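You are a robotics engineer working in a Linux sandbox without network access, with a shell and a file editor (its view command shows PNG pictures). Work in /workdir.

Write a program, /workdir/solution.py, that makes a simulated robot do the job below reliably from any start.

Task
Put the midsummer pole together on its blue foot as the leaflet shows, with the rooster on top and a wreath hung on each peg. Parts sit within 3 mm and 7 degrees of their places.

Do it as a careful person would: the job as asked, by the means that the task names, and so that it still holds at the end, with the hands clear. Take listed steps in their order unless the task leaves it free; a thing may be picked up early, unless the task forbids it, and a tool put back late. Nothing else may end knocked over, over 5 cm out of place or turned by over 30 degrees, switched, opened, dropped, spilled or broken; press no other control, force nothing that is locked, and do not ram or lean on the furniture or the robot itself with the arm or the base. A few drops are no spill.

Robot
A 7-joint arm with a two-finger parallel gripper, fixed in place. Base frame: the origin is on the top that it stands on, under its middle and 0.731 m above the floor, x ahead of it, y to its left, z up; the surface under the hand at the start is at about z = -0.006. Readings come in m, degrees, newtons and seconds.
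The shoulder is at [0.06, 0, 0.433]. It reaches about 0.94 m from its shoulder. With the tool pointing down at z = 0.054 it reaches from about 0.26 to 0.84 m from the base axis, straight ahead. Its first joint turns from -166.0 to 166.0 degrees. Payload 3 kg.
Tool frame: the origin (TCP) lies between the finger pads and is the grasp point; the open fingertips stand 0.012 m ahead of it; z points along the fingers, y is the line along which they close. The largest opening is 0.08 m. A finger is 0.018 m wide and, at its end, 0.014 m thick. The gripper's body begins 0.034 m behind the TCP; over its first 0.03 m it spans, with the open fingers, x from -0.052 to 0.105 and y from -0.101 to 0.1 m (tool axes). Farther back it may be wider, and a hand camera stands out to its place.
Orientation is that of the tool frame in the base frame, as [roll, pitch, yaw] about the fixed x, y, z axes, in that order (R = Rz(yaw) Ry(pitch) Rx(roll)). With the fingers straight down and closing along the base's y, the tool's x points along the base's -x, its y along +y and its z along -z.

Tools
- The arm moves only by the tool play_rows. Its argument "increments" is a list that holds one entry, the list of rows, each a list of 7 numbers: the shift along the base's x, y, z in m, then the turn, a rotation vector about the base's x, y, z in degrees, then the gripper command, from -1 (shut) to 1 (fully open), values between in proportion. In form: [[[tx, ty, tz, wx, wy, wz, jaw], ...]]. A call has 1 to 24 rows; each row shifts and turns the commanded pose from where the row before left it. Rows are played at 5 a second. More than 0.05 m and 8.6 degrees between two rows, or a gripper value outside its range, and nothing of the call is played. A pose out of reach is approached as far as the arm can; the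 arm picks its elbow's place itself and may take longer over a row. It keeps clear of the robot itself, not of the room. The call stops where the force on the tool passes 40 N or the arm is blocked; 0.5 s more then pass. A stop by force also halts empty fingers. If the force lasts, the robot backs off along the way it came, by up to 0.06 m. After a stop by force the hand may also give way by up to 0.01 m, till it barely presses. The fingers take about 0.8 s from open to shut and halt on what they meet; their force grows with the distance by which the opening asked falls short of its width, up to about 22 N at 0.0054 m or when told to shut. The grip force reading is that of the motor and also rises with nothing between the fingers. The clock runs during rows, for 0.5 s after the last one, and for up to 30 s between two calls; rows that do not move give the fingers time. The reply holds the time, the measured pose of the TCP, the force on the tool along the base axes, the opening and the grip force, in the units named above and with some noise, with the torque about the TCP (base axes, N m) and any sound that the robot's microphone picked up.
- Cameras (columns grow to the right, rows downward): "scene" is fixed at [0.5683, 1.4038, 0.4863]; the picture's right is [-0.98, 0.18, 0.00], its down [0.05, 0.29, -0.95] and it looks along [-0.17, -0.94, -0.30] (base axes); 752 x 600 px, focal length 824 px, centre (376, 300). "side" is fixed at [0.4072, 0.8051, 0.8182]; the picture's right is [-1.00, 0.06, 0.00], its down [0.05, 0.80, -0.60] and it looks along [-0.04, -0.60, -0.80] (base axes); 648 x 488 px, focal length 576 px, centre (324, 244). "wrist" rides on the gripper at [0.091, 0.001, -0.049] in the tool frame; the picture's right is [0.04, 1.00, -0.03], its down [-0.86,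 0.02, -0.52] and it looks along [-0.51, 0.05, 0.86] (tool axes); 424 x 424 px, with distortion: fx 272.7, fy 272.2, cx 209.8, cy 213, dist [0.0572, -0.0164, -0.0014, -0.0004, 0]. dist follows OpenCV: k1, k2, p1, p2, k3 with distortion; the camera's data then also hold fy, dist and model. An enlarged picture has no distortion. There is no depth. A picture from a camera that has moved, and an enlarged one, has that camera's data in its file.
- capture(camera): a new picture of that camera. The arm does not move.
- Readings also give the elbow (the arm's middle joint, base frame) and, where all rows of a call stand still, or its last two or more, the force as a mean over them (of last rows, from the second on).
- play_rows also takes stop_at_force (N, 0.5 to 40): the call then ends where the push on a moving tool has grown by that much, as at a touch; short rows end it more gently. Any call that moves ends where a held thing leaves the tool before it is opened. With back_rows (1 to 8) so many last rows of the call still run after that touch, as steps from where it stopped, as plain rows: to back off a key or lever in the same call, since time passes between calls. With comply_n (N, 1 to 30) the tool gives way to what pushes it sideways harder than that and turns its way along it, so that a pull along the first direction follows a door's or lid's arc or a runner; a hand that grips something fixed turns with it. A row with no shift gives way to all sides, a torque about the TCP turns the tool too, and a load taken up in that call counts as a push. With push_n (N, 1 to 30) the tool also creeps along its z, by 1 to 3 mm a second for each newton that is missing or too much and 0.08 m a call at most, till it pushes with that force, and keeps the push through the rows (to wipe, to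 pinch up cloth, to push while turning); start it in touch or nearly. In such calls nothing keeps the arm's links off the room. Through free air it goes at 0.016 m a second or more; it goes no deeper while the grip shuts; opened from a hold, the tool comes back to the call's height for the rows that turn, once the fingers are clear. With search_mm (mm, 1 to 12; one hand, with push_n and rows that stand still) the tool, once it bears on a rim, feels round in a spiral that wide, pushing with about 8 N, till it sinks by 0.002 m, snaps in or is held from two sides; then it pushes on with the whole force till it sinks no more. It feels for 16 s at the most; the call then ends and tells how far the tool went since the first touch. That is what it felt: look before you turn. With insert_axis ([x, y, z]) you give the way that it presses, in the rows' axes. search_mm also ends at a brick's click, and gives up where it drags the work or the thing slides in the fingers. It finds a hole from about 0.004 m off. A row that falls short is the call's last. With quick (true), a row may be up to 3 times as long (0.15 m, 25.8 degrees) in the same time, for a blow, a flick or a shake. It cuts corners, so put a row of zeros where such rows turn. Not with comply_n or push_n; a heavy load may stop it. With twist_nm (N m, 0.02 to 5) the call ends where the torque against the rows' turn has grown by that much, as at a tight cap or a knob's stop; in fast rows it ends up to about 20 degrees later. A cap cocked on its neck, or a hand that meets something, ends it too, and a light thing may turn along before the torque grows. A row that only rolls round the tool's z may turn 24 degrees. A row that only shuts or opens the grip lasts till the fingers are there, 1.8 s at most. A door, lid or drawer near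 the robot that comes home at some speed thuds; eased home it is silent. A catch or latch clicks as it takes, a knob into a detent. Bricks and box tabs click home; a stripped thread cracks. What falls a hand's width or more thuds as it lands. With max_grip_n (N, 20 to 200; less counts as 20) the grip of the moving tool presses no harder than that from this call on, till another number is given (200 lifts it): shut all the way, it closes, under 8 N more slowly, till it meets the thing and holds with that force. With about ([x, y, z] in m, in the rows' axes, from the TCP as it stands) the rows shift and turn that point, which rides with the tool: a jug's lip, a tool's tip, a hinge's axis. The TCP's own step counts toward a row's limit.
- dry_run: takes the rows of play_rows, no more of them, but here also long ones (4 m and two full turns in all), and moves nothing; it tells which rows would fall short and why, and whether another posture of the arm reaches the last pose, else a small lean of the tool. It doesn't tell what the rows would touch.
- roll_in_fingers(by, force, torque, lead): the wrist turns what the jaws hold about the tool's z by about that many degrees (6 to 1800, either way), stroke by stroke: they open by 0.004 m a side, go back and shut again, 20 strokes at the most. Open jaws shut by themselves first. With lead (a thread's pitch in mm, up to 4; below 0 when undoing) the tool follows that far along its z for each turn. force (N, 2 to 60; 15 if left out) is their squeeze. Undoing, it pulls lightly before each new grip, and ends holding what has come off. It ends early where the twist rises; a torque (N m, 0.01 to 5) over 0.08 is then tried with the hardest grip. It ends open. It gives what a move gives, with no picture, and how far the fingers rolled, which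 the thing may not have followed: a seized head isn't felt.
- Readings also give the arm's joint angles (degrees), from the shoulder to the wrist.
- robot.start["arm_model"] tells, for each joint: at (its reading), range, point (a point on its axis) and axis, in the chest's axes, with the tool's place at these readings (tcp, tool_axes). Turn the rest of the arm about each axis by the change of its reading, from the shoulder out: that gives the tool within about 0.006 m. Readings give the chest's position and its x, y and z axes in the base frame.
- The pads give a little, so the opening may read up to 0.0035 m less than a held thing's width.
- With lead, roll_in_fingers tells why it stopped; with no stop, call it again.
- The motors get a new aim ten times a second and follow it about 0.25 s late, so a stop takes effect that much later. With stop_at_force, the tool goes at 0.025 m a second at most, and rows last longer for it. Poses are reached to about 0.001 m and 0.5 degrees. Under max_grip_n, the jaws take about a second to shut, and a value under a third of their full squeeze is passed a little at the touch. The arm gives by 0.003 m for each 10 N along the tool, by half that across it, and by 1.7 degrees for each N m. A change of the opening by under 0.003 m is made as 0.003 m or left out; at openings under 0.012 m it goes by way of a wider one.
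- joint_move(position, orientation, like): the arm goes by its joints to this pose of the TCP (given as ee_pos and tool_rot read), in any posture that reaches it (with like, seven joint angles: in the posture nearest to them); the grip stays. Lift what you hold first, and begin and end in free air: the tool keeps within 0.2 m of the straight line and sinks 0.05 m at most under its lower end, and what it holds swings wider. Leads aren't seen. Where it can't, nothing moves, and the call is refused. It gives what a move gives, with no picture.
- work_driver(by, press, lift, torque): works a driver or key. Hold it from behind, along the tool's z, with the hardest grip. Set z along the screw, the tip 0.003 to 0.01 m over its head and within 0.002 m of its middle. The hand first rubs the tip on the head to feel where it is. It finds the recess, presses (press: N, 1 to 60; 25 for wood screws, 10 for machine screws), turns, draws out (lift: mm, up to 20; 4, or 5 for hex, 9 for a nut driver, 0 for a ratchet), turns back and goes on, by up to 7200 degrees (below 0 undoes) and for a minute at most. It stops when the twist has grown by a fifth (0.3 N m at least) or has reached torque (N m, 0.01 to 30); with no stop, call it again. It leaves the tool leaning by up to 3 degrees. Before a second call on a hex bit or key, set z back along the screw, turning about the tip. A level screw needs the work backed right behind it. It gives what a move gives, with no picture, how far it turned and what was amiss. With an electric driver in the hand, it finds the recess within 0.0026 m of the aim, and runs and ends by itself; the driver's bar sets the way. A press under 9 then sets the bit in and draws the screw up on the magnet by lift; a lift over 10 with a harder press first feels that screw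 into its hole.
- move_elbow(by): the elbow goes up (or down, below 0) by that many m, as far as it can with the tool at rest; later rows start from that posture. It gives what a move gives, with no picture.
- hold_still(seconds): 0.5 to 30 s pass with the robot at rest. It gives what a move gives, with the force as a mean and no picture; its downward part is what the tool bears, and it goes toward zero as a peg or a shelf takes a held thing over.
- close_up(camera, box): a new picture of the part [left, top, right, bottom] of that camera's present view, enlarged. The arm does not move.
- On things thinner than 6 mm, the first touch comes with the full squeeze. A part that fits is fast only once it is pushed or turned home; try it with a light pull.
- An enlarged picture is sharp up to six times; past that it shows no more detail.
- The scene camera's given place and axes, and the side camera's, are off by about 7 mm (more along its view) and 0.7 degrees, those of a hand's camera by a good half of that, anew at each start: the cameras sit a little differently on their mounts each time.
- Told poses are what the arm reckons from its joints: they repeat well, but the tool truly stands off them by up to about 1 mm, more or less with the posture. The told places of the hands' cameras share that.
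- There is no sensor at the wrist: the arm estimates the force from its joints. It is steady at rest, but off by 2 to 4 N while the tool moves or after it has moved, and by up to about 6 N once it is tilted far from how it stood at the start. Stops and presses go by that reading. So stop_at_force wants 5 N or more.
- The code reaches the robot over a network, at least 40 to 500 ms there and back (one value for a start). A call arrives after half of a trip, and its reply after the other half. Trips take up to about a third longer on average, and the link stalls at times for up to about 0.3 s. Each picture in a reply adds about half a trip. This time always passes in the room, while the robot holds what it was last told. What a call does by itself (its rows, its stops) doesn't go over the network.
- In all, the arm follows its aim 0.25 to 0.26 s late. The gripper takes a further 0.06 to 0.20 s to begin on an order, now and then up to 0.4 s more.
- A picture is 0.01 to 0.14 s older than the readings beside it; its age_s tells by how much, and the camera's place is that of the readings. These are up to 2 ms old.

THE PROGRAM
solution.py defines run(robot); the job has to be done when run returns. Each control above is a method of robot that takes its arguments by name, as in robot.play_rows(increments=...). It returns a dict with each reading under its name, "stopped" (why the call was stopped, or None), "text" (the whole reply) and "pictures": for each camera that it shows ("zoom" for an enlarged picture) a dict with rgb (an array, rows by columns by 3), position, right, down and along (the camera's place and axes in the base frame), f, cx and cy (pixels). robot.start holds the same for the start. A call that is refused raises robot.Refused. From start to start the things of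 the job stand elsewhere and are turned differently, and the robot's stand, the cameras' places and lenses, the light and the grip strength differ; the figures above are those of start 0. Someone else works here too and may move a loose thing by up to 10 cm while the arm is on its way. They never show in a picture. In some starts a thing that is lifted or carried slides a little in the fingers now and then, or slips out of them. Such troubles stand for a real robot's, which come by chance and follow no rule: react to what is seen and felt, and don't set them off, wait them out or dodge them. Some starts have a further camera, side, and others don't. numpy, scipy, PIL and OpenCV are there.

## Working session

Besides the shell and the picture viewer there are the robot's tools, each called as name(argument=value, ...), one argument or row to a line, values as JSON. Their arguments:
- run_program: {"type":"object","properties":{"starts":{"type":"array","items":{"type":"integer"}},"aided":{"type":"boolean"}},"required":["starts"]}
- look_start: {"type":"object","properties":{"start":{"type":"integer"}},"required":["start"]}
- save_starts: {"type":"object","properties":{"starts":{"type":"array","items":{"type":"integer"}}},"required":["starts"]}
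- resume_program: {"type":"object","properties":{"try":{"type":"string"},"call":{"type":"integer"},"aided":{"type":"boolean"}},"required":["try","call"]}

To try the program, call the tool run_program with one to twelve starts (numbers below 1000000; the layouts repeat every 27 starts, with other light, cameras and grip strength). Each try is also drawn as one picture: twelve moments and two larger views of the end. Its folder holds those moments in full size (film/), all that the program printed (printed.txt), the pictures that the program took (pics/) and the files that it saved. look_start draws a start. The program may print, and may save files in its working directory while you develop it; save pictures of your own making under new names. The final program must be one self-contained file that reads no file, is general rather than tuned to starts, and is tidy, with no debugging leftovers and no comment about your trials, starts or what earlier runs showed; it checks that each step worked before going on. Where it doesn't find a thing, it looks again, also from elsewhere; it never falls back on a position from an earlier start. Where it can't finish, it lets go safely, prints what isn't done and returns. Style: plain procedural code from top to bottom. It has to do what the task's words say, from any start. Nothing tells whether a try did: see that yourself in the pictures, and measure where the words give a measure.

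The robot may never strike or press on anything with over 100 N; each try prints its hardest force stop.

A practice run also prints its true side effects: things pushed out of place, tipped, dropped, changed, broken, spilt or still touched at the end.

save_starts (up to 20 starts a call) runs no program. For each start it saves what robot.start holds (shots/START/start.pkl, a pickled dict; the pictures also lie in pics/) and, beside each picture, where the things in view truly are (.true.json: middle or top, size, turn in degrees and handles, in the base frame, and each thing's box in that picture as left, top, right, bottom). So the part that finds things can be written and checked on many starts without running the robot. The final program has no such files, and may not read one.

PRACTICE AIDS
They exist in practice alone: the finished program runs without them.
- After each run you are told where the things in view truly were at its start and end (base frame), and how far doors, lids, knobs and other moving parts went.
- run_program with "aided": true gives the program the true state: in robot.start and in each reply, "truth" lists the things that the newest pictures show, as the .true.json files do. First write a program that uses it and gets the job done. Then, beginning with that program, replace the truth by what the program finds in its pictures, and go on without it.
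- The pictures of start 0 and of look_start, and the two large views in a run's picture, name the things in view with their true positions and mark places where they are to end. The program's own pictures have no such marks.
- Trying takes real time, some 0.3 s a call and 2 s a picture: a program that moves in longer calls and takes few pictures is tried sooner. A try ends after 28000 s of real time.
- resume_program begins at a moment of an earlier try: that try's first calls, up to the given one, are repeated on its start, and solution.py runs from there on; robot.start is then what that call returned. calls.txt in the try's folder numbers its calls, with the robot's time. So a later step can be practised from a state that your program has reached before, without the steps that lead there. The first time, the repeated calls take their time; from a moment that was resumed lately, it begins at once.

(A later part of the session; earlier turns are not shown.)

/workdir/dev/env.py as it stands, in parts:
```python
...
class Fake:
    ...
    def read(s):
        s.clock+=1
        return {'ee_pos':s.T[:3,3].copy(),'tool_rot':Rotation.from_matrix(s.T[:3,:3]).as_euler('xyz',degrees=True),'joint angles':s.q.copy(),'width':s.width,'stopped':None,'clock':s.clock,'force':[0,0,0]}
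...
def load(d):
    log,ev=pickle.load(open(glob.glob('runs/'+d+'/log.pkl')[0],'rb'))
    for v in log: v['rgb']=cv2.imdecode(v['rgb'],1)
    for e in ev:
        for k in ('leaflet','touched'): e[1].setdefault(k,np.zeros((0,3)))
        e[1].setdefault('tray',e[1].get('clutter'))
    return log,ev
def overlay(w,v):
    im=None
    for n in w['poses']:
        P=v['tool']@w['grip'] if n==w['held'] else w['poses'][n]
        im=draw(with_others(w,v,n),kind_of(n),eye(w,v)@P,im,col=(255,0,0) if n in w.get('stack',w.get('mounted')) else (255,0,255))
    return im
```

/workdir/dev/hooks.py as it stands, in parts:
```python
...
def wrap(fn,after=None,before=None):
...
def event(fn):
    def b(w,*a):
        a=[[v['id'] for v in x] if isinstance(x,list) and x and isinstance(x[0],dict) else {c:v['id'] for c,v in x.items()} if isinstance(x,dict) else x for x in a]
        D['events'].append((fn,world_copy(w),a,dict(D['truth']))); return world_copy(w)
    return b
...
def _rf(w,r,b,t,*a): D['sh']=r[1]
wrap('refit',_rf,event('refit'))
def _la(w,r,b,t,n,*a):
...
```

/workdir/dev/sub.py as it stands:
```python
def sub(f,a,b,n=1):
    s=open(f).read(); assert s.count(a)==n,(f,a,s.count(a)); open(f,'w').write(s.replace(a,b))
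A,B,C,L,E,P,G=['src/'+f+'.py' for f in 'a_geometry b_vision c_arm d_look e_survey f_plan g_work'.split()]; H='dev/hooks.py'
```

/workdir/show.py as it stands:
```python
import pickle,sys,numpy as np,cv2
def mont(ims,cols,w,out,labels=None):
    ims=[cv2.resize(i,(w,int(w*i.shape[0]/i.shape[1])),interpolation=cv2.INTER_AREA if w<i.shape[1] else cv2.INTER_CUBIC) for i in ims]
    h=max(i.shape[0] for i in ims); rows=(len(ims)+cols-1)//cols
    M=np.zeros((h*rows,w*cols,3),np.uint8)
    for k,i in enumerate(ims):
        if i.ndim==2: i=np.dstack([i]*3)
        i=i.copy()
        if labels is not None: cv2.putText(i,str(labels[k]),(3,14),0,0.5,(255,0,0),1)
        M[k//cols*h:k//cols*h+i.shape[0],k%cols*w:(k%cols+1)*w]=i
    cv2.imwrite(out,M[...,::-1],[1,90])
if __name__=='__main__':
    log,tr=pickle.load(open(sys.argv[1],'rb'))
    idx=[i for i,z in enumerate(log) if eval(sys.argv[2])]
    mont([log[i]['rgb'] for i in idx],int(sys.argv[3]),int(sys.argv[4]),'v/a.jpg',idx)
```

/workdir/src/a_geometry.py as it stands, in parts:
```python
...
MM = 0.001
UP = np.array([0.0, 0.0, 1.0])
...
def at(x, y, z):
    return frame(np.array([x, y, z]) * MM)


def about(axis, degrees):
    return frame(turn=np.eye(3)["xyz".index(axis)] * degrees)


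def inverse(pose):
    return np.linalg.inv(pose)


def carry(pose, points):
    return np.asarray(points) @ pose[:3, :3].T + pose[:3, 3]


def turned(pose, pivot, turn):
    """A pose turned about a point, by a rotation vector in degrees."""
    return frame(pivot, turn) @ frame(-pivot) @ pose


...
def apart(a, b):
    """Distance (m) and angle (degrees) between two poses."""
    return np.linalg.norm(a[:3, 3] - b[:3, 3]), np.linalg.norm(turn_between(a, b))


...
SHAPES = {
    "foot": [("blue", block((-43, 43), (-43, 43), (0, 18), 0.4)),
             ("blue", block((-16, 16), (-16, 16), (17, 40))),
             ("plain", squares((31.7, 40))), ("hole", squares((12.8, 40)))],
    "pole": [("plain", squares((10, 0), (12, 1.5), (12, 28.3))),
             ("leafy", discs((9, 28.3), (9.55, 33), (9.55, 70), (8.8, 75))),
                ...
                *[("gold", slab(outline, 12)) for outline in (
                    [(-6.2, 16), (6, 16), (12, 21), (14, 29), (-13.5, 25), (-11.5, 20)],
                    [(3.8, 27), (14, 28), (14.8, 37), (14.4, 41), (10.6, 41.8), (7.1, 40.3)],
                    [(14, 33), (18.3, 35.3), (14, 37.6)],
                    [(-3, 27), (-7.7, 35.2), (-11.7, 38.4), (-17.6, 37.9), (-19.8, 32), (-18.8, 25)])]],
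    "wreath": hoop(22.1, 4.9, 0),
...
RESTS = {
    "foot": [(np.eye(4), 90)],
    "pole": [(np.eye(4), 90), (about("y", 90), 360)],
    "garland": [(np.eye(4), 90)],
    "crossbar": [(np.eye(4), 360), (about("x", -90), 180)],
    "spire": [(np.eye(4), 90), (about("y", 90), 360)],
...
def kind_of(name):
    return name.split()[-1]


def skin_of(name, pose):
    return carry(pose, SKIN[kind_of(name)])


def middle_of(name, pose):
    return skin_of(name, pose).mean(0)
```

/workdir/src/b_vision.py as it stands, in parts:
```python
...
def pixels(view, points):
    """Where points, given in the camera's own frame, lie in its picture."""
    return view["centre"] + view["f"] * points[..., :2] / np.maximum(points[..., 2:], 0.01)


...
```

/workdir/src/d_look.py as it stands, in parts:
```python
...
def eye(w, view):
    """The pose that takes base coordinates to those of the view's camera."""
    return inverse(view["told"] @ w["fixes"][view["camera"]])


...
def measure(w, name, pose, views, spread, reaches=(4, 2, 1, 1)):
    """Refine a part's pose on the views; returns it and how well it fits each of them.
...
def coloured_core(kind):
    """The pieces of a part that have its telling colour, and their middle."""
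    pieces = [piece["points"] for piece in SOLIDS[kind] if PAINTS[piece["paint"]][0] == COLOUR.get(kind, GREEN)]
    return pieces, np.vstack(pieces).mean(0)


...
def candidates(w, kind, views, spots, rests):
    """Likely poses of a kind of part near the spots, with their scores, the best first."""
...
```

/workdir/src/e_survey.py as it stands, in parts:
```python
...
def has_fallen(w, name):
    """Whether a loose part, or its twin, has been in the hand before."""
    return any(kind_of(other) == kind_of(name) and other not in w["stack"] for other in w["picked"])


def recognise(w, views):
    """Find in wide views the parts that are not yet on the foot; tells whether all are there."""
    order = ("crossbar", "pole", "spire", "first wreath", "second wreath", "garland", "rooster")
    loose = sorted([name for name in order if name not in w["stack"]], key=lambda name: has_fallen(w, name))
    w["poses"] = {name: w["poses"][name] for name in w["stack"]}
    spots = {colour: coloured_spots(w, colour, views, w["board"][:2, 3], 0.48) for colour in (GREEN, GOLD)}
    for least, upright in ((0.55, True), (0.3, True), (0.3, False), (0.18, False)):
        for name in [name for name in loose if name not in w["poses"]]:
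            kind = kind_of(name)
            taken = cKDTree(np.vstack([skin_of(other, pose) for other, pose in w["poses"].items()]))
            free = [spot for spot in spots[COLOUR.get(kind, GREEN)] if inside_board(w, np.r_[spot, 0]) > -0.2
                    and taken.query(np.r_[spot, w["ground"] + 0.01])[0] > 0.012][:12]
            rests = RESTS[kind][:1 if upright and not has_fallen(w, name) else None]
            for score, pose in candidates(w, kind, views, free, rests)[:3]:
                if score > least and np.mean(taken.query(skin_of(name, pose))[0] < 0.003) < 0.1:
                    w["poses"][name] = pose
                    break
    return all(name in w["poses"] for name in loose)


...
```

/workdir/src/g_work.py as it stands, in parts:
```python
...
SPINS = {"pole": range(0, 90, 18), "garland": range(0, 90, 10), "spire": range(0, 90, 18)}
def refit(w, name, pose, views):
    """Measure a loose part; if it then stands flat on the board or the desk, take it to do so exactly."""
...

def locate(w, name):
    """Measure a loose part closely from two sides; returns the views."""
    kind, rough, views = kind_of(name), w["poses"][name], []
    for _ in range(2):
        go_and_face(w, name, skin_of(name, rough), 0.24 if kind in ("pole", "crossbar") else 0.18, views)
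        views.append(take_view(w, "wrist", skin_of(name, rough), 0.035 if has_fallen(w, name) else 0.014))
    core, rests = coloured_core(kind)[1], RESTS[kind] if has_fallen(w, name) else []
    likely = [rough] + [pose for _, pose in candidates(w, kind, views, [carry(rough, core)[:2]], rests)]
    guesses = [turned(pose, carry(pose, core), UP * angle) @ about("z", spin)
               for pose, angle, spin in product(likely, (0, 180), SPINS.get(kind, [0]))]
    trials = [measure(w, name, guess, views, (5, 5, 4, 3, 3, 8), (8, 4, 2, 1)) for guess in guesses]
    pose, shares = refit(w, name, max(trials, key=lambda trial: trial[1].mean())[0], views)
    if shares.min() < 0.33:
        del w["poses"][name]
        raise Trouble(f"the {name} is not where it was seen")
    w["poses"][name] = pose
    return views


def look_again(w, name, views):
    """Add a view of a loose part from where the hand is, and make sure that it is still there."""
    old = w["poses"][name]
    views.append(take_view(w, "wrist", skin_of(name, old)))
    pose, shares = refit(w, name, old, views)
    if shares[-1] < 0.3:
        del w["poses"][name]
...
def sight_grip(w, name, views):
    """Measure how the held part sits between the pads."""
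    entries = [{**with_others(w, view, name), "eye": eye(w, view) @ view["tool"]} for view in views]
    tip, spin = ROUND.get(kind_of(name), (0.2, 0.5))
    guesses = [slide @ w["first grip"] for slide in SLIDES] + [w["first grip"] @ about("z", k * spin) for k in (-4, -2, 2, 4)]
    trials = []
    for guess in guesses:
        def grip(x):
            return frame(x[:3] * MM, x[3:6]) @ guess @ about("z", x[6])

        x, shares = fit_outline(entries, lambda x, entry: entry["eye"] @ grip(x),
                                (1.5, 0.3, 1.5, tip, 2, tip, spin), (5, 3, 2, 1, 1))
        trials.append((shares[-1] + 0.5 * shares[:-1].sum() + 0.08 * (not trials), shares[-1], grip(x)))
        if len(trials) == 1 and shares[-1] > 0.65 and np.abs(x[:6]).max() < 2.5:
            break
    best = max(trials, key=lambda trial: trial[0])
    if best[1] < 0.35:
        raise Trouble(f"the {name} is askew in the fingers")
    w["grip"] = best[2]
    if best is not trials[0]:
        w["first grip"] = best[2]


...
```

View /workdir/v/a.jpg

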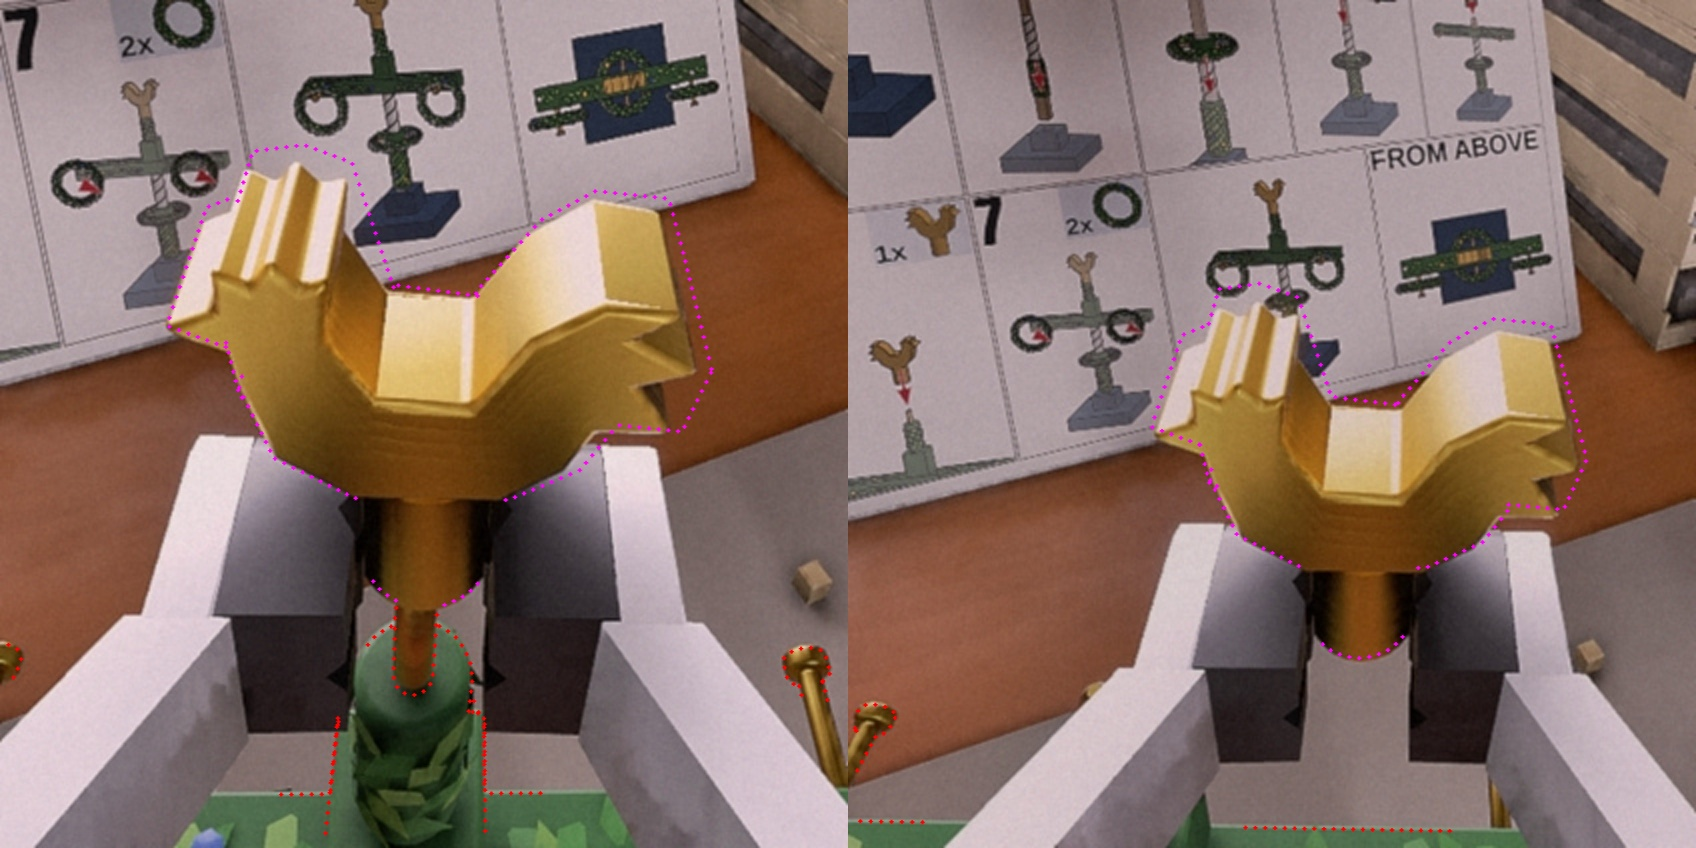

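```bash
cd /workdir && cat > dev/t13.py <<'EOF'
exec(open('dev/env.py').read())
def rect(w,v,P):
    cam=inverse(P)@inverse(eye(w,v)); side=np.sign(cam[1,3])
    xs=np.arange(-23,23,1/16); zs=np.arange(46,-2,-1/16)
    X,Z=np.meshgrid(xs,zs); pts=np.dstack([X,np.full_like(X,6*side),Z])*MM
    sp=pixels(v,carry(eye(w,v)@P,pts)).astype(np.float32)
    im=cv2.remap(v['rgb'],sp,None,cv2.INTER_CUBIC)
    for x in range(-20,21,5):
        for z in range(0,46,5): cv2.circle(im,(int((x+23)*16),int((46-z)*16)),2,(0,0,255),-1)
    for p in SHAPES['rooster'][1:]:
        q=p[1][::2]; cv2.polylines(im,[np.c_[(q[:,0]+23)*16,(46-q[:,2])*16].astype(np.int32)],True,(255,0,255),1)
    d=cam[:3,3]-(0,0,.025); return im,abs(d[1])/np.linalg.norm(d)
res=[]
for d in ['021_start17','021_start19','021_start22','021_start23','021_start24','021_start26','020_start15','020_start16','020_start18']:
    log,ev=load(d)
    for i,(fn,w,a,tr) in enumerate(ev):
        if fn=='inspect' and a[0]=='rooster' and i+1<len(ev):
            w2=ev[i+1][1]
            vs=[v for v in log if 'inspect:rooster' in v['tag']][-1:]
            for v in vs: res.append(rect(w2,v,w2['poses']['rooster'])+(d,))
res.sort(key=lambda r:-r[1]); print([(r[1].round(2),r[2]) for r in res])
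log,ev=load('023_start9'); fn,w,a,tr=ev[74]; v=log[a[1][-1]]
im=rect(w,v,v['tool']@at(3.5,0,-1)@w['first grip'])[0]
cv2.imwrite('v/a.jpg',np.hstack([res[0][0],im])[...,::-1])
EOF
python3 - < dev/t13.py
```

```text
[(np.float64(0.46), '021_start19'), (np.float64(0.45), '021_start17'), (np.float64(0.44), '020_start18'), (np.float64(0.44), '020_start16'), (np.float64(0.4), '021_start26'), (np.float64(0.36), '021_start22'), (np.float64(0.29), '021_start23'), (np.float64(0.08), '021_start24'), (np.float64(0.08), '021_start24'), (np.float64(0.01), '020_start15')]
```

View /workdir/v/a.jpg

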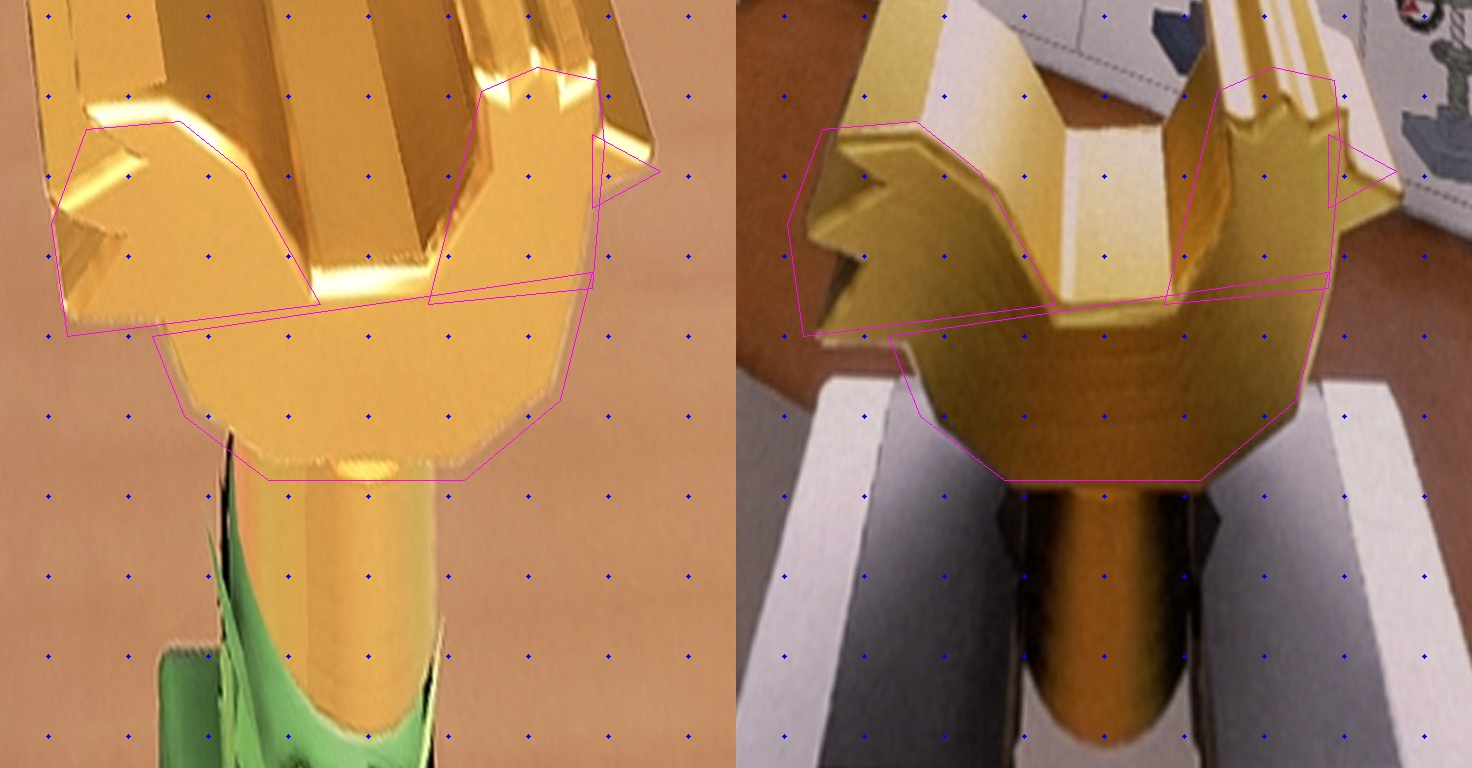

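```bash
cd /workdir && cp -r src src_old23 && cat > dev/t13.py <<'EOF'
exec(open('dev/env.py').read())
_fo=fit_outline; FO=[]
def fit_outline(*a):
    r=_fo(*a); FO.append(r); return r
for d in ['023_start9','023_start0','021_start17','021_start19','021_start22','021_start23']:
    log,ev=load(d); o=[]
    for i,(fn,w,a,tr) in enumerate(ev):
        if fn=='sight_grip' and a[0]=='rooster':
            FO.clear()
            try: sight_grip(w,'rooster',[log[j] for j in a[1]])
            except Trouble as e: o.append('!')
            o.append('g%s%s'%(FO[0][1],FO[0][0][:3].round(1)))
        if fn=='refit' and a[0]=='rooster' and len(a[2])==2:
            P,sh=refit(w,a[0],a[1],[log[j] for j in a[2]]); o.append('r%s'%sh)
    print(d,' '.join(o))
EOF
python3 - < dev/t13.py
python3 - <<'EOF'
exec(open('dev/sub.py').read())
sub(A,'''                    [(-6.2, 16), (6, 16), (12, 21), (14, 29), (-13.5, 25), (-11.5, 20)],
                    [(3.8, 27), (14, 28), (14.8, 37), (14.4, 41), (10.6, 41.8), (7.1, 40.3)],
                    [(14, 33), (18.3, 35.3), (14, 37.6)],
                    [(-3, 27), (-7.7, 35.2), (-11.7, 38.4), (-17.6, 37.9), (-19.8, 32), (-18.8, 25)])]],''',
'''                    [(-6, 16), (6, 16), (11.9, 20.8), (13.2, 27.3), (-3, 27.3), (-13.1, 25.2), (-11.1, 19.8)],
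                    [(3.6, 27), (13.2, 27), (14.3, 33), (14.3, 37), (8.3, 37)],
                    [(7.3, 35), (14.3, 35), (14.3, 40.4), (10.6, 41.1), (7.1, 40.1)],
                    [(14, 32.8), (18.2, 35.2), (14, 37.2)],
                    [(-3, 27), (-7.7, 35.2), (-11.9, 38.5), (-17.6, 38), (-5, 27)],
                    [(-13, 35.6), (-19.6, 31.8), (-7, 26.5), (-5, 27)],
                    [(-14, 32), (-18.8, 25.2), (-5, 25.2)])]],''')
EOF
echo; python3 - < dev/t13.py
```

```text
023_start9 r[0.72 0.48] r[0.56 0.62] r[0.55 0.5 ] ! g[0.62 0.33][ 4.1 -0.1 -1.2] g[0.34 0.43][ 2.2 -0.5 -0.1] ! g[0.63 0.32][ 3.9  0.  -1.2] ! g[0.57 0.3 ][ 4.3 -0.1 -1.4] r[0.55 0.53] ! g[0.59 0.31][ 4.  -0.3 -1.4] ! g[0.6  0.31][ 4.1 -0.2 -1.5] ! g[0.57 0.32][ 4.  -0.3 -1.4] r[0.54 0.51] r[0.51 0.55] r[0.54 0.49]
023_start0 r[0.56 0.64] r[0.43 0.28] r[0.43 0.27] r[0.43 0.27] r[0.42 0.28] r[0.43 0.27] r[0.41 0.24] r[0.4  0.22] r[0.23 0.4 ] r[0.43 0.28] r[0.42 0.28] r[0.24 0.44]
021_start17 r[0.6  0.59] g[0.5  0.69][ 0.1 -0.1 -0.2] g[0.53 0.72][ 0.4 -0.3 -0.3]
021_start19 r[0.59 0.74] g[0.34 0.63][-1.2  0.2  0.8] g[0.45 0.66][0.3 0.1 0.1] g[0.47 0.57][ 0.2  0.1 -0.4]
021_start22 r[0.53 0.56] g[0.56 0.61][-0.6  0.3  0.2] g[0.54 0.62][ 0.1  0.4 -0.3] g[0.54 0.61][-0.2  0.3 -0.1]
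021_start23 r[0.59 0.69] g[0.52 0.67][ 0.7 -0.4 -1.3] g[0.5  0.76][ 0.5 -0.3 -1. ]

023_start9 r[0.72 0.53] r[0.62 0.67] r[0.62 0.62] g[0.65 0.37][ 4.4 -0.3 -1.4] g[0.23 0.52][ 2.1 -0.5 -0.1] g[0.65 0.36][ 4.2 -0.1 -1.4] g[0.6  0.36][ 4.  -0.2 -1.3] r[0.62 0.62] g[0.64 0.35][ 4.3 -0.6 -1.6] g[0.66 0.37][ 4.4 -0.5 -1.7] g[0.65 0.37][ 4.4 -0.5 -1.7] r[0.62 0.62] r[0.62 0.64] r[0.63 0.6 ]
023_start0 r[0.61 0.69] r[0.39 0.28] r[0.41 0.26] r[0.41 0.25] r[0.39 0.27] r[0.4  0.26] r[0.42 0.23] r[0.46 0.22] r[0.27 0.39] r[0.4  0.26] r[0.39 0.25] r[0.24 0.43]
021_start17 r[0.64 0.63] g[0.51 0.68][ 0.1 -0.  -0.2] g[0.55 0.71][ 0.6 -0.3 -0.2]
021_start19 r[0.61 0.76] g[0.5  0.49][-1.9 -0.2 -0.8] g[0.51 0.63][-0.2 -0.1 -0.1] g[0.5  0.57][-0.3 -0.1 -0.4]
021_start22 r[0.54 0.59] g[0.54 0.68][-0.8  0.3  0.1] g[0.54 0.62][-0.2  0.3 -0.4] g[0.55 0.62][-0.5  0.3 -0.2]
021_start23 r[0.66 0.73] g[0.53 0.63][ 0.6 -0.4 -1.3] g[0.53 0.73][ 0.3 -0.3 -1.2]
```

```bash
cd /workdir && cut -c1-200 runs/023_start0/out.txt | grep -v "  e[0-9]" | tail -42 | head -24; cat > dev/t13.py <<'EOF'
exec(open('dev/env.py').read())
log,ev=load('023_start0'); ims=[]
for i,(fn,w,a,tr) in enumerate(ev):
    if fn=='refit' and a[0]=='rooster' and len(a[2])==2 and 'rooster' in w['picked'] and len(ims)<6:
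        P,sh=refit(w,a[0],a[1],[log[j] for j in a[2]]); w['poses']['rooster']=P
        for j in a[2]: ims.append(cv2.resize(overlay(w,log[j]),(480,480)))
cv2.imwrite('v/a.jpg',np.vstack([np.hstack(ims[0::2][:3]),np.hstack(ims[1::2][:3])])[...,::-1])
EOF
python3 - < dev/t13.py
```

```text
     stop 404.7 stopped in row 7 [-3.1, -1.3, 0.0] [ 1.1 -0.8 1.5]
      true: ga[ 0 -1 87]179
facing cpu 19
[460] locate crossbar [-0.1 -0.7  1.2] [-0.1  0.  -0.3] [0.74 0.84] up 1.00 low 0.6 cpu 1
[460]   plan 1.9 h198 t0 h206 t0 [ 0.  0. 14.] cpu 0
[484]   picked, width 17.7 [-0.3 -0.3  1.5] [-0.1  0.1 -0.2]
     stop 512.1 stopped in row 8 [0.2, -0.7, 0.9] [ 1.2 -0.7 1.2]
      true: cr[  0   0 141]0
[547] locate spire [-1.1  0.2  0.6] [-0.1  0.  -0.2] [0.84 0.78] up 1.00 low 0.1 cpu 1
[547]   plan 0.4 h126 t15 h295 t15 [-0.   -1.04 39.86] cpu 0
[575]   picked, width 11.9 [ 0.3 -0.8  0.9] [-0.  -0.  -0.1]
     stop 606.4 stopped in row 9 [-2.1, -1.5, 1.1] [ 0.6 -0.1 0.7]
      true: sp[  0   0 156]89
[639] locate rooster [-0.1 -0.3  0. ] [ 0.   0.  -0.4] [0.56 0.64] up 1.00 low 0.0 cpu 1
[639]   plan 1.8 h170 t0 h206 t0 [-0.  0. 28.] cpu 0
[659]   picked, width 11.9 [-0.9 -0.5  0.1] [-0.   0.  -0.5]
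DROP rooster
     SOUND 671.5 thud
Trying again: the rooster slipped out of the fingers.
[706] recognise True cpu 2 foo[-0.1 -0.9  0.5] pol[-0.8 -0.7  1. ] gar[-0.3 -0.6  0.2] cro[ 0.5 -0.6  1.4] spi[ 0.4 -0.4  1. ] fir[0.9 0.  1. ] sec[  5.5 -13.   11. ] roo[-3.6 -1.3 -9.6]
Trying again: the rooster is not where it was seen.
[761] recognise True cpu 2 foo[-0.1 -0.9  0.5] pol[-0.8 -0.7  1. ] gar[-0.3 -0.6  0.2] cro[ 0.5 -0.6  1.4] spi[ 0.4 -0.4  1. ] fir[0.9 0.  1. ] sec[  6.5 -12.   11. ] roo[-3.6 -1.3 -9.6]
Trying again: the rooster is not where it was seen.
[816] recognise True cpu 2 foo[-0.1 -0.9  0.5] pol[-0.8 -0.7  1. ] gar[-0.3 -0.6  0.2] cro[ 0.5 -0.6  1.4] spi[ 0.4 -0.4  1. ] fir[0.9 0.  1. ] sec[  6.5 -12.   11. ] roo[-3.6 -1.3 -9.6]
```

View /workdir/v/a.jpg

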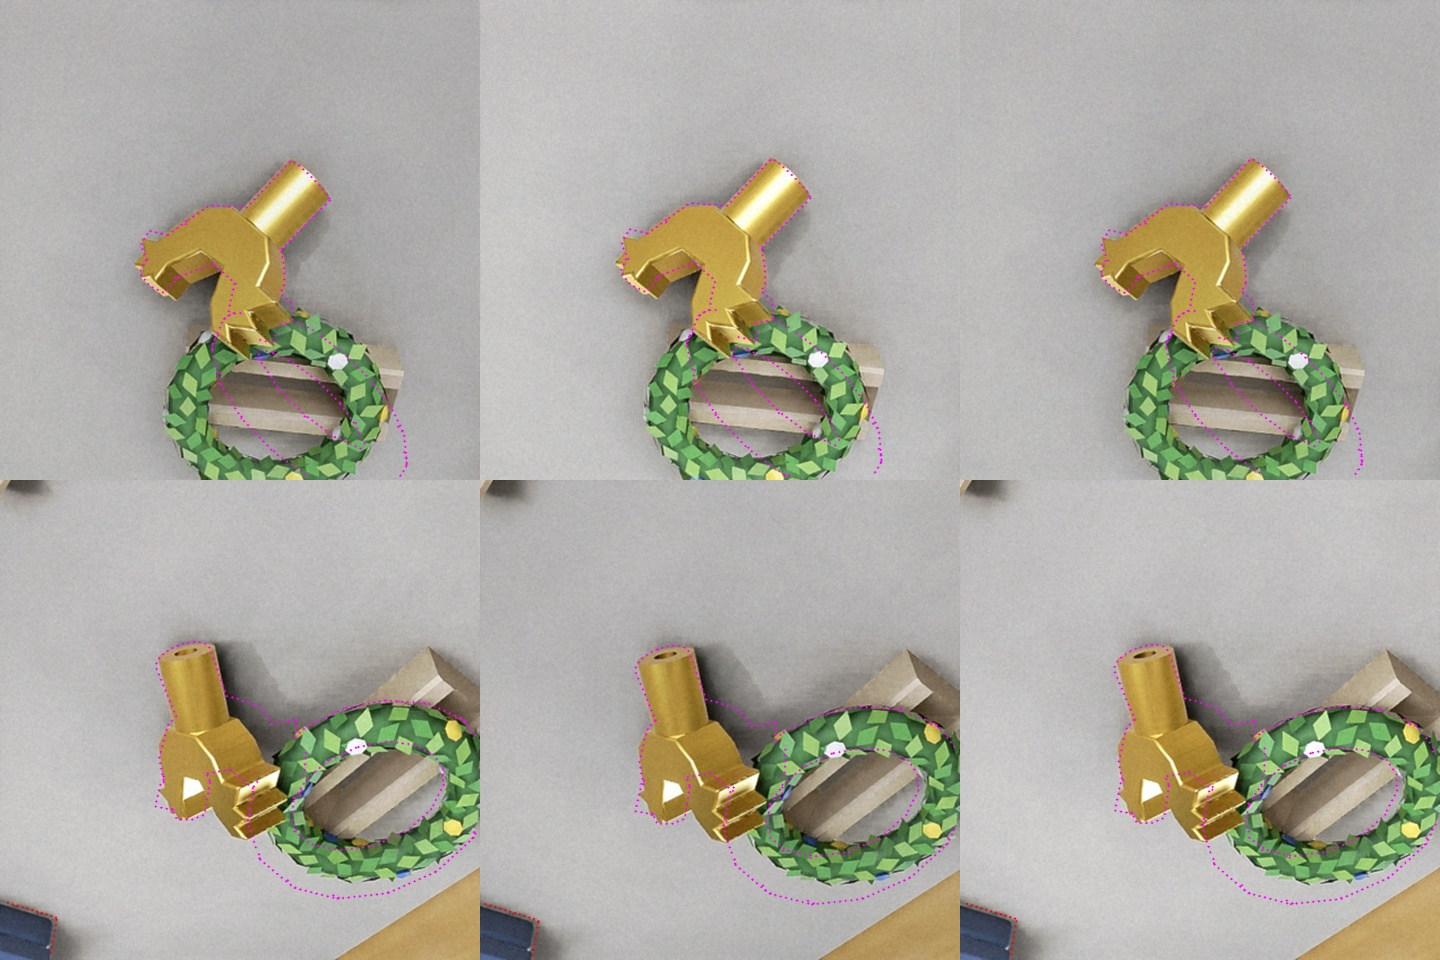

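```bash
cd /workdir && python3 - <<'EOF'
exec(open('dev/sub.py').read())
sub(G,'''def locate(w, name):
    """Measure a loose part closely from two sides; returns the views."""
    kind, rough, views = kind_of(name), w["poses"][name], []
''','''def best_fit(w, name, likely, views, turns, spins, tilt):
    """The pose that fits best when sought from each likely one, turned and spun in each of these ways."""
    guesses = [turned(pose, carry(pose, coloured_core(kind_of(name))[1]), turn) @ about("z", spin)
               for pose, turn, spin in product(likely, turns, spins)]
    trials = [measure(w, name, guess, views, (5, 5, 4, tilt, tilt, 8), (8, 4, 2, 1)) for guess in guesses]
    return max(trials, key=lambda trial: trial[1].mean())[0]


def fit_loose(w, name, views):
    """Fit a loose part as it would rest, and if that fails, as if it leant on something."""
    kind, rough = kind_of(name), w["poses"][name]
    spot, spins, turns = carry(rough, coloured_core(kind)[1])[:2], SPINS.get(kind, [0]), (UP * 0, UP * 180)
    likely = [rough] + [pose for _, pose in candidates(w, kind, views, [spot], RESTS[kind])]
    fit = refit(w, name, best_fit(w, name, likely if has_fallen(w, name) else [rough], views, turns, spins, 3), views)
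    if fit[1].min() > 0.45:
        return fit
    leaning = best_fit(w, name, [fit[0], *likely], views, product((0, -30, 30), (0, -30, 30), [0]), [0], 15)
    other = refit(w, name, best_fit(w, name, [leaning], views, turns, spins, 8), views)
    return other if other[1].mean() > fit[1].mean() + 0.08 else fit


def locate(w, name):
    """Measure a loose part closely from two sides; returns the views."""
    kind, rough, views = kind_of(name), w["poses"][name], []
''')
sub(G,'''    core, rests = coloured_core(kind)[1], RESTS[kind] if has_fallen(w, name) else []
    likely = [rough] + [pose for _, pose in candidates(w, kind, views, [carry(rough, core)[:2]], rests)]
    guesses = [turned(pose, carry(pose, core), UP * angle) @ about("z", spin)
               for pose, angle, spin in product(likely, (0, 180), SPINS.get(kind, [0]))]
    trials = [measure(w, name, guess, views, (5, 5, 4, 3, 3, 8), (8, 4, 2, 1)) for guess in guesses]
    pose, shares = refit(w, name, max(trials, key=lambda trial: trial[1].mean())[0], views)
''','''    pose, shares = fit_loose(w, name, views)
''')
sub(G,'''        trials.append((shares[-1] + 0.5 * shares[:-1].sum() + 0.08 * (not trials), shares[-1], grip(x)))
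''','''        trials.append((shares[-1] + 0.5 * shares[:-1].sum() + 0.08 * (not trials), shares, grip(x)))
''')
sub(G,'''    if best[1] < 0.35:
''','''    if best[1][-1] < 0.35 and best[1].mean() < 0.45:
''')
sub(E,'''    for least, upright in ((0.55, True), (0.3, True), (0.3, False), (0.18, False)):
''','''    calm = not any(has_fallen(w, name) for name in loose)
    for least, upright in ((0.55, True), (0.55, calm), (0.3, True), (0.3, False), (0.18, False)):
''')
sub(H,"wrap('refit',_rf,event('refit'))","wrap('refit',_rf,event('refit')); wrap('fit_loose',_rf,event('fit_loose'))")
EOF
cat > dev/t13.py <<'EOF'
exec(open('dev/env.py').read())
log,ev=load('023_start0'); ims=[]; cur=None
for i,(fn,w,a,tr) in enumerate(ev):
    if len(ims)>=6: break
    if fn=='recognise' and 'rooster' in w['picked']:
        recognise(w,[log[j] for j in a[0]]); cur=w
    if fn=='refit' and a[0]=='rooster' and len(a[2])==2 and 'rooster' in w['picked']:
        w['poses']=cur['poses']; t=time.time()
        for n in ('rooster','second wreath','first wreath'):
            if apart(w['poses'][n],w['poses']['rooster'])[0]>0.08: continue
            P,sh=fit_loose(w,n,[log[j] for j in a[2]]); w['poses'][n]=P; print(n,sh,time.time()-t)
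        for j in a[2]: ims.append(cv2.resize(overlay(w,log[j]),(480,480)))
cv2.imwrite('v/a.jpg',np.vstack([np.hstack(ims[0::2][:3]),np.hstack(ims[1::2][:3])])[...,::-1])
EOF
python3 - < dev/t13.py
```

```text
rooster [0.65 0.73] 2.927095651626587
second wreath [0.77 0.76] 5.460583209991455
rooster [0.65 0.71] 3.012376308441162
second wreath [0.79 0.75] 5.626157522201538Traceback (most recent call last):
  File "<stdin>", line 10, in <module>
KeyError: 'rooster'
```

View /workdir/v/a.jpg

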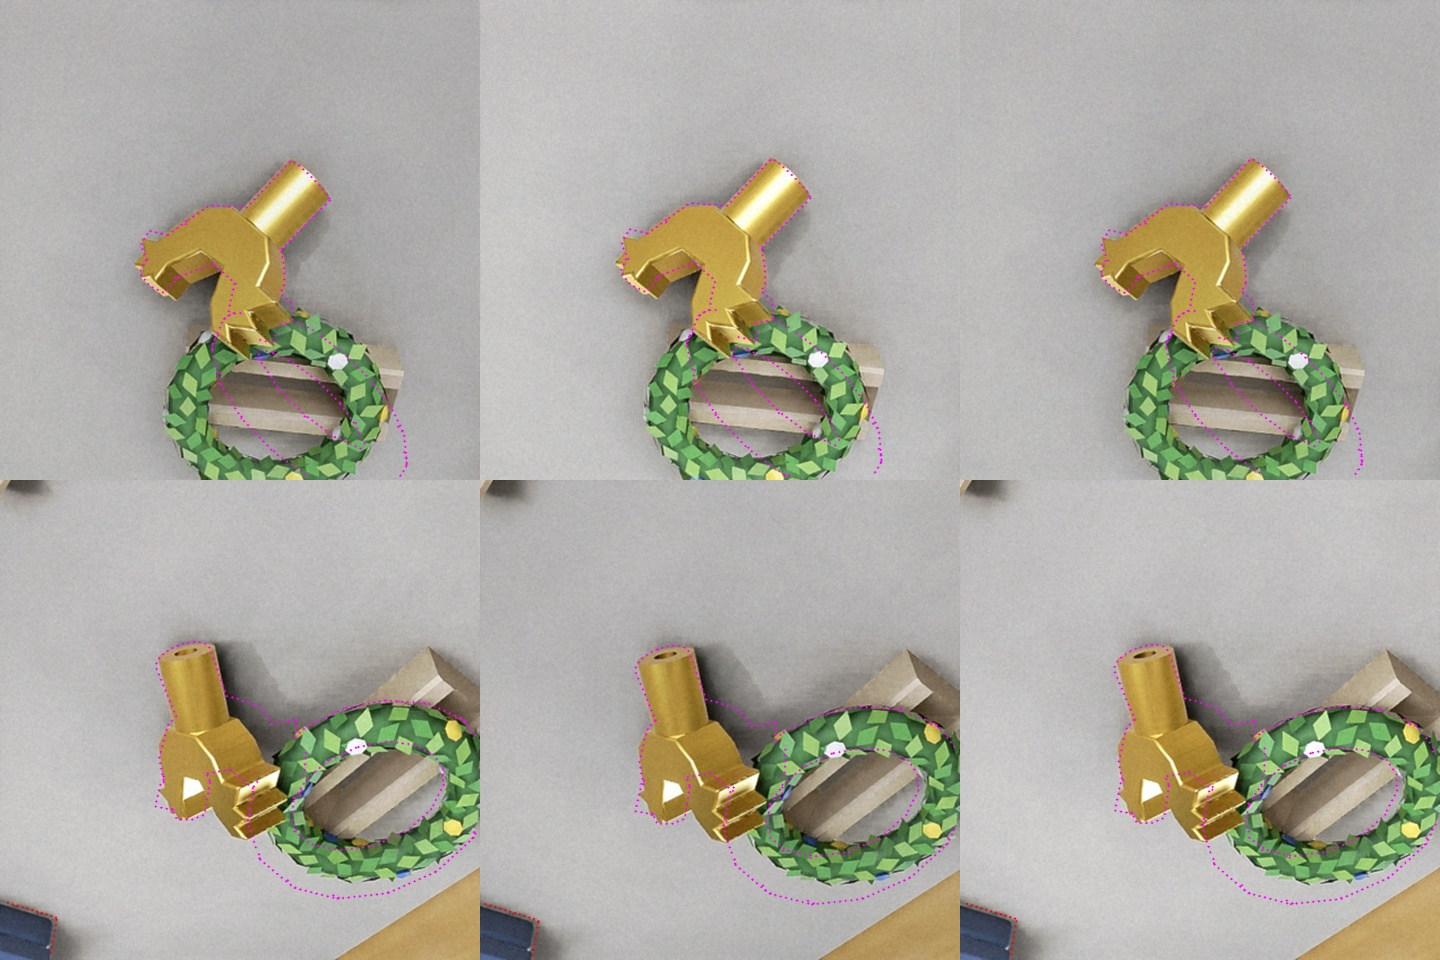

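```bash
cd /workdir && cat > dev/t13.py <<'EOF'
exec(open('dev/env.py').read())
log,ev=load('023_start0')
for i,(fn,w,a,tr) in enumerate(ev):
    if fn=='recognise' and 'rooster' in w['picked']:
        r=recognise(w,[log[j] for j in a[0]]); print(i,r,[(n[:3],(middle_of(n,P)*1000).round(),P[2,2].round(1)) for n,P in w['poses'].items() if n not in w['stack']])
EOF
python3 - < dev/t13.py | sed 's/array//g;s/np.float64//g'
```

```text
46 True [('fir', ([223., 106.,  27.]), (0.0)), ('sec', ([283., 171.,  27.]), (0.0)), ('roo', ([319., 169.,  24.]), (1.0))]
48 True [('fir', ([223., 106.,  27.]), (0.0)), ('sec', ([284., 172.,  27.]), (0.0)), ('roo', ([312., 170.,   6.]), (0.0))]
50 False [('fir', ([223., 106.,  27.]), (0.0)), ('sec', ([284., 172.,  27.]), (0.0))]
52 True [('fir', ([223., 106.,  27.]), (0.0)), ('sec', ([284., 172.,  27.]), (0.0)), ('roo', ([319., 170.,  24.]), (1.0))]
54 True [('fir', ([223., 106.,  27.]), (0.0)), ('sec', ([284., 172.,  27.]), (0.0)), ('roo', ([319., 170.,  24.]), (1.0))]
56 True [('fir', ([223., 106.,  27.]), (0.0)), ('sec', ([283., 171.,  27.]), (0.0)), ('roo', ([313., 172.,   6.]), (0.0))]
58 True [('fir', ([221., 105.,  27.]), (0.0)), ('sec', ([288., 180.,  27.]), (0.0)), ('roo', ([314., 175.,   6.]), (0.0))]
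60 True [('fir', ([221., 105.,  27.]), (0.0)), ('sec', ([292., 181.,  27.]), (0.0)), ('roo', ([314., 175.,   6.]), (0.0))]
62 False [('fir', ([223., 106.,  27.]), (0.0)), ('sec', ([284., 172.,  27.]), (0.0))]
64 True [('fir', ([223., 106.,  27.]), (0.0)), ('sec', ([284., 172.,  27.]), (0.0)), ('roo', ([319., 171.,  24.]), (1.0))]
66 False [('fir', ([223., 106.,  27.]), (0.0)), ('sec', ([284., 172.,  27.]), (0.0))]
```

```bash
cd /workdir && python3 - <<'EOF'
exec(open('dev/sub.py').read())
sub(E,'''                if score > least and np.mean(taken.query(skin_of(name, pose))[0] < 0.003) < 0.1:
''','''                overlap = np.mean(taken.query(skin_of(name, pose))[0] < 0.003)
                if score > least and overlap < (0.1 if least > 0.2 else 0.25):
''')
sub(G,'''    w["poses"][name] = pose
    return views


def look_again''','''    w["poses"][name] = pose
    for other in [other for other in w["poses"] if other not in (name, *w["stack"])]:
        if has_fallen(w, name) and apart(w["poses"][other], pose)[0] < 0.07:
            beside, shares = fit_loose(w, other, views)
            if shares.min() > 0.55:
                w["poses"][other] = beside
    return views


def look_again''')
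sub(G,'''"""Measure a loose part closely from two sides; returns the views."""''','''"""Measure a loose part closely from two sides, and what it may have fallen on; returns the views."""''')
EOF
python3 - < dev/t13.py | sed 's/array//g;s/np.float64//g' | cut -c1-9,85-
awk 'length>120{print FILENAME":"FNR": "length}' src/*.py; python3 -m pyflakes --version 2>&1 | head -1
```

```text
46 True [ ('roo', ([319., 169.,  24.]), (1.0))]
48 True [ ('roo', ([312., 170.,   6.]), (0.0))]
50 True [ ('roo', ([313., 172.,   6.]), (0.0))]
52 True [ ('roo', ([319., 170.,  24.]), (1.0))]
54 True [ ('roo', ([319., 170.,  24.]), (1.0))]
56 True [ ('roo', ([313., 172.,   6.]), (0.0))]
58 True [ ('roo', ([314., 175.,   6.]), (0.0))]
60 True [ ('roo', ([314., 175.,   6.]), (0.0))]
62 True [ ('roo', ([313., 174.,   6.]), (0.0))]
64 True [ ('roo', ([319., 171.,  24.]), (1.0))]
66 True [ ('roo', ([316., 171.,  24.]), (1.0))]
src/c_arm.py:62: 131
src/c_arm.py:255: 121
src/d_look.py:138: 124
src/f_plan.py:33: 123
src/f_plan.py:142: 129
src/f_plan.py:161: 127
src/f_plan.py:178: 134
src/f_plan.py:209: 130
src/g_work.py:232: 123
src/g_work.py:264: 126
src/g_work.py:441: 121
python3.13: No module named pyflakes
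```

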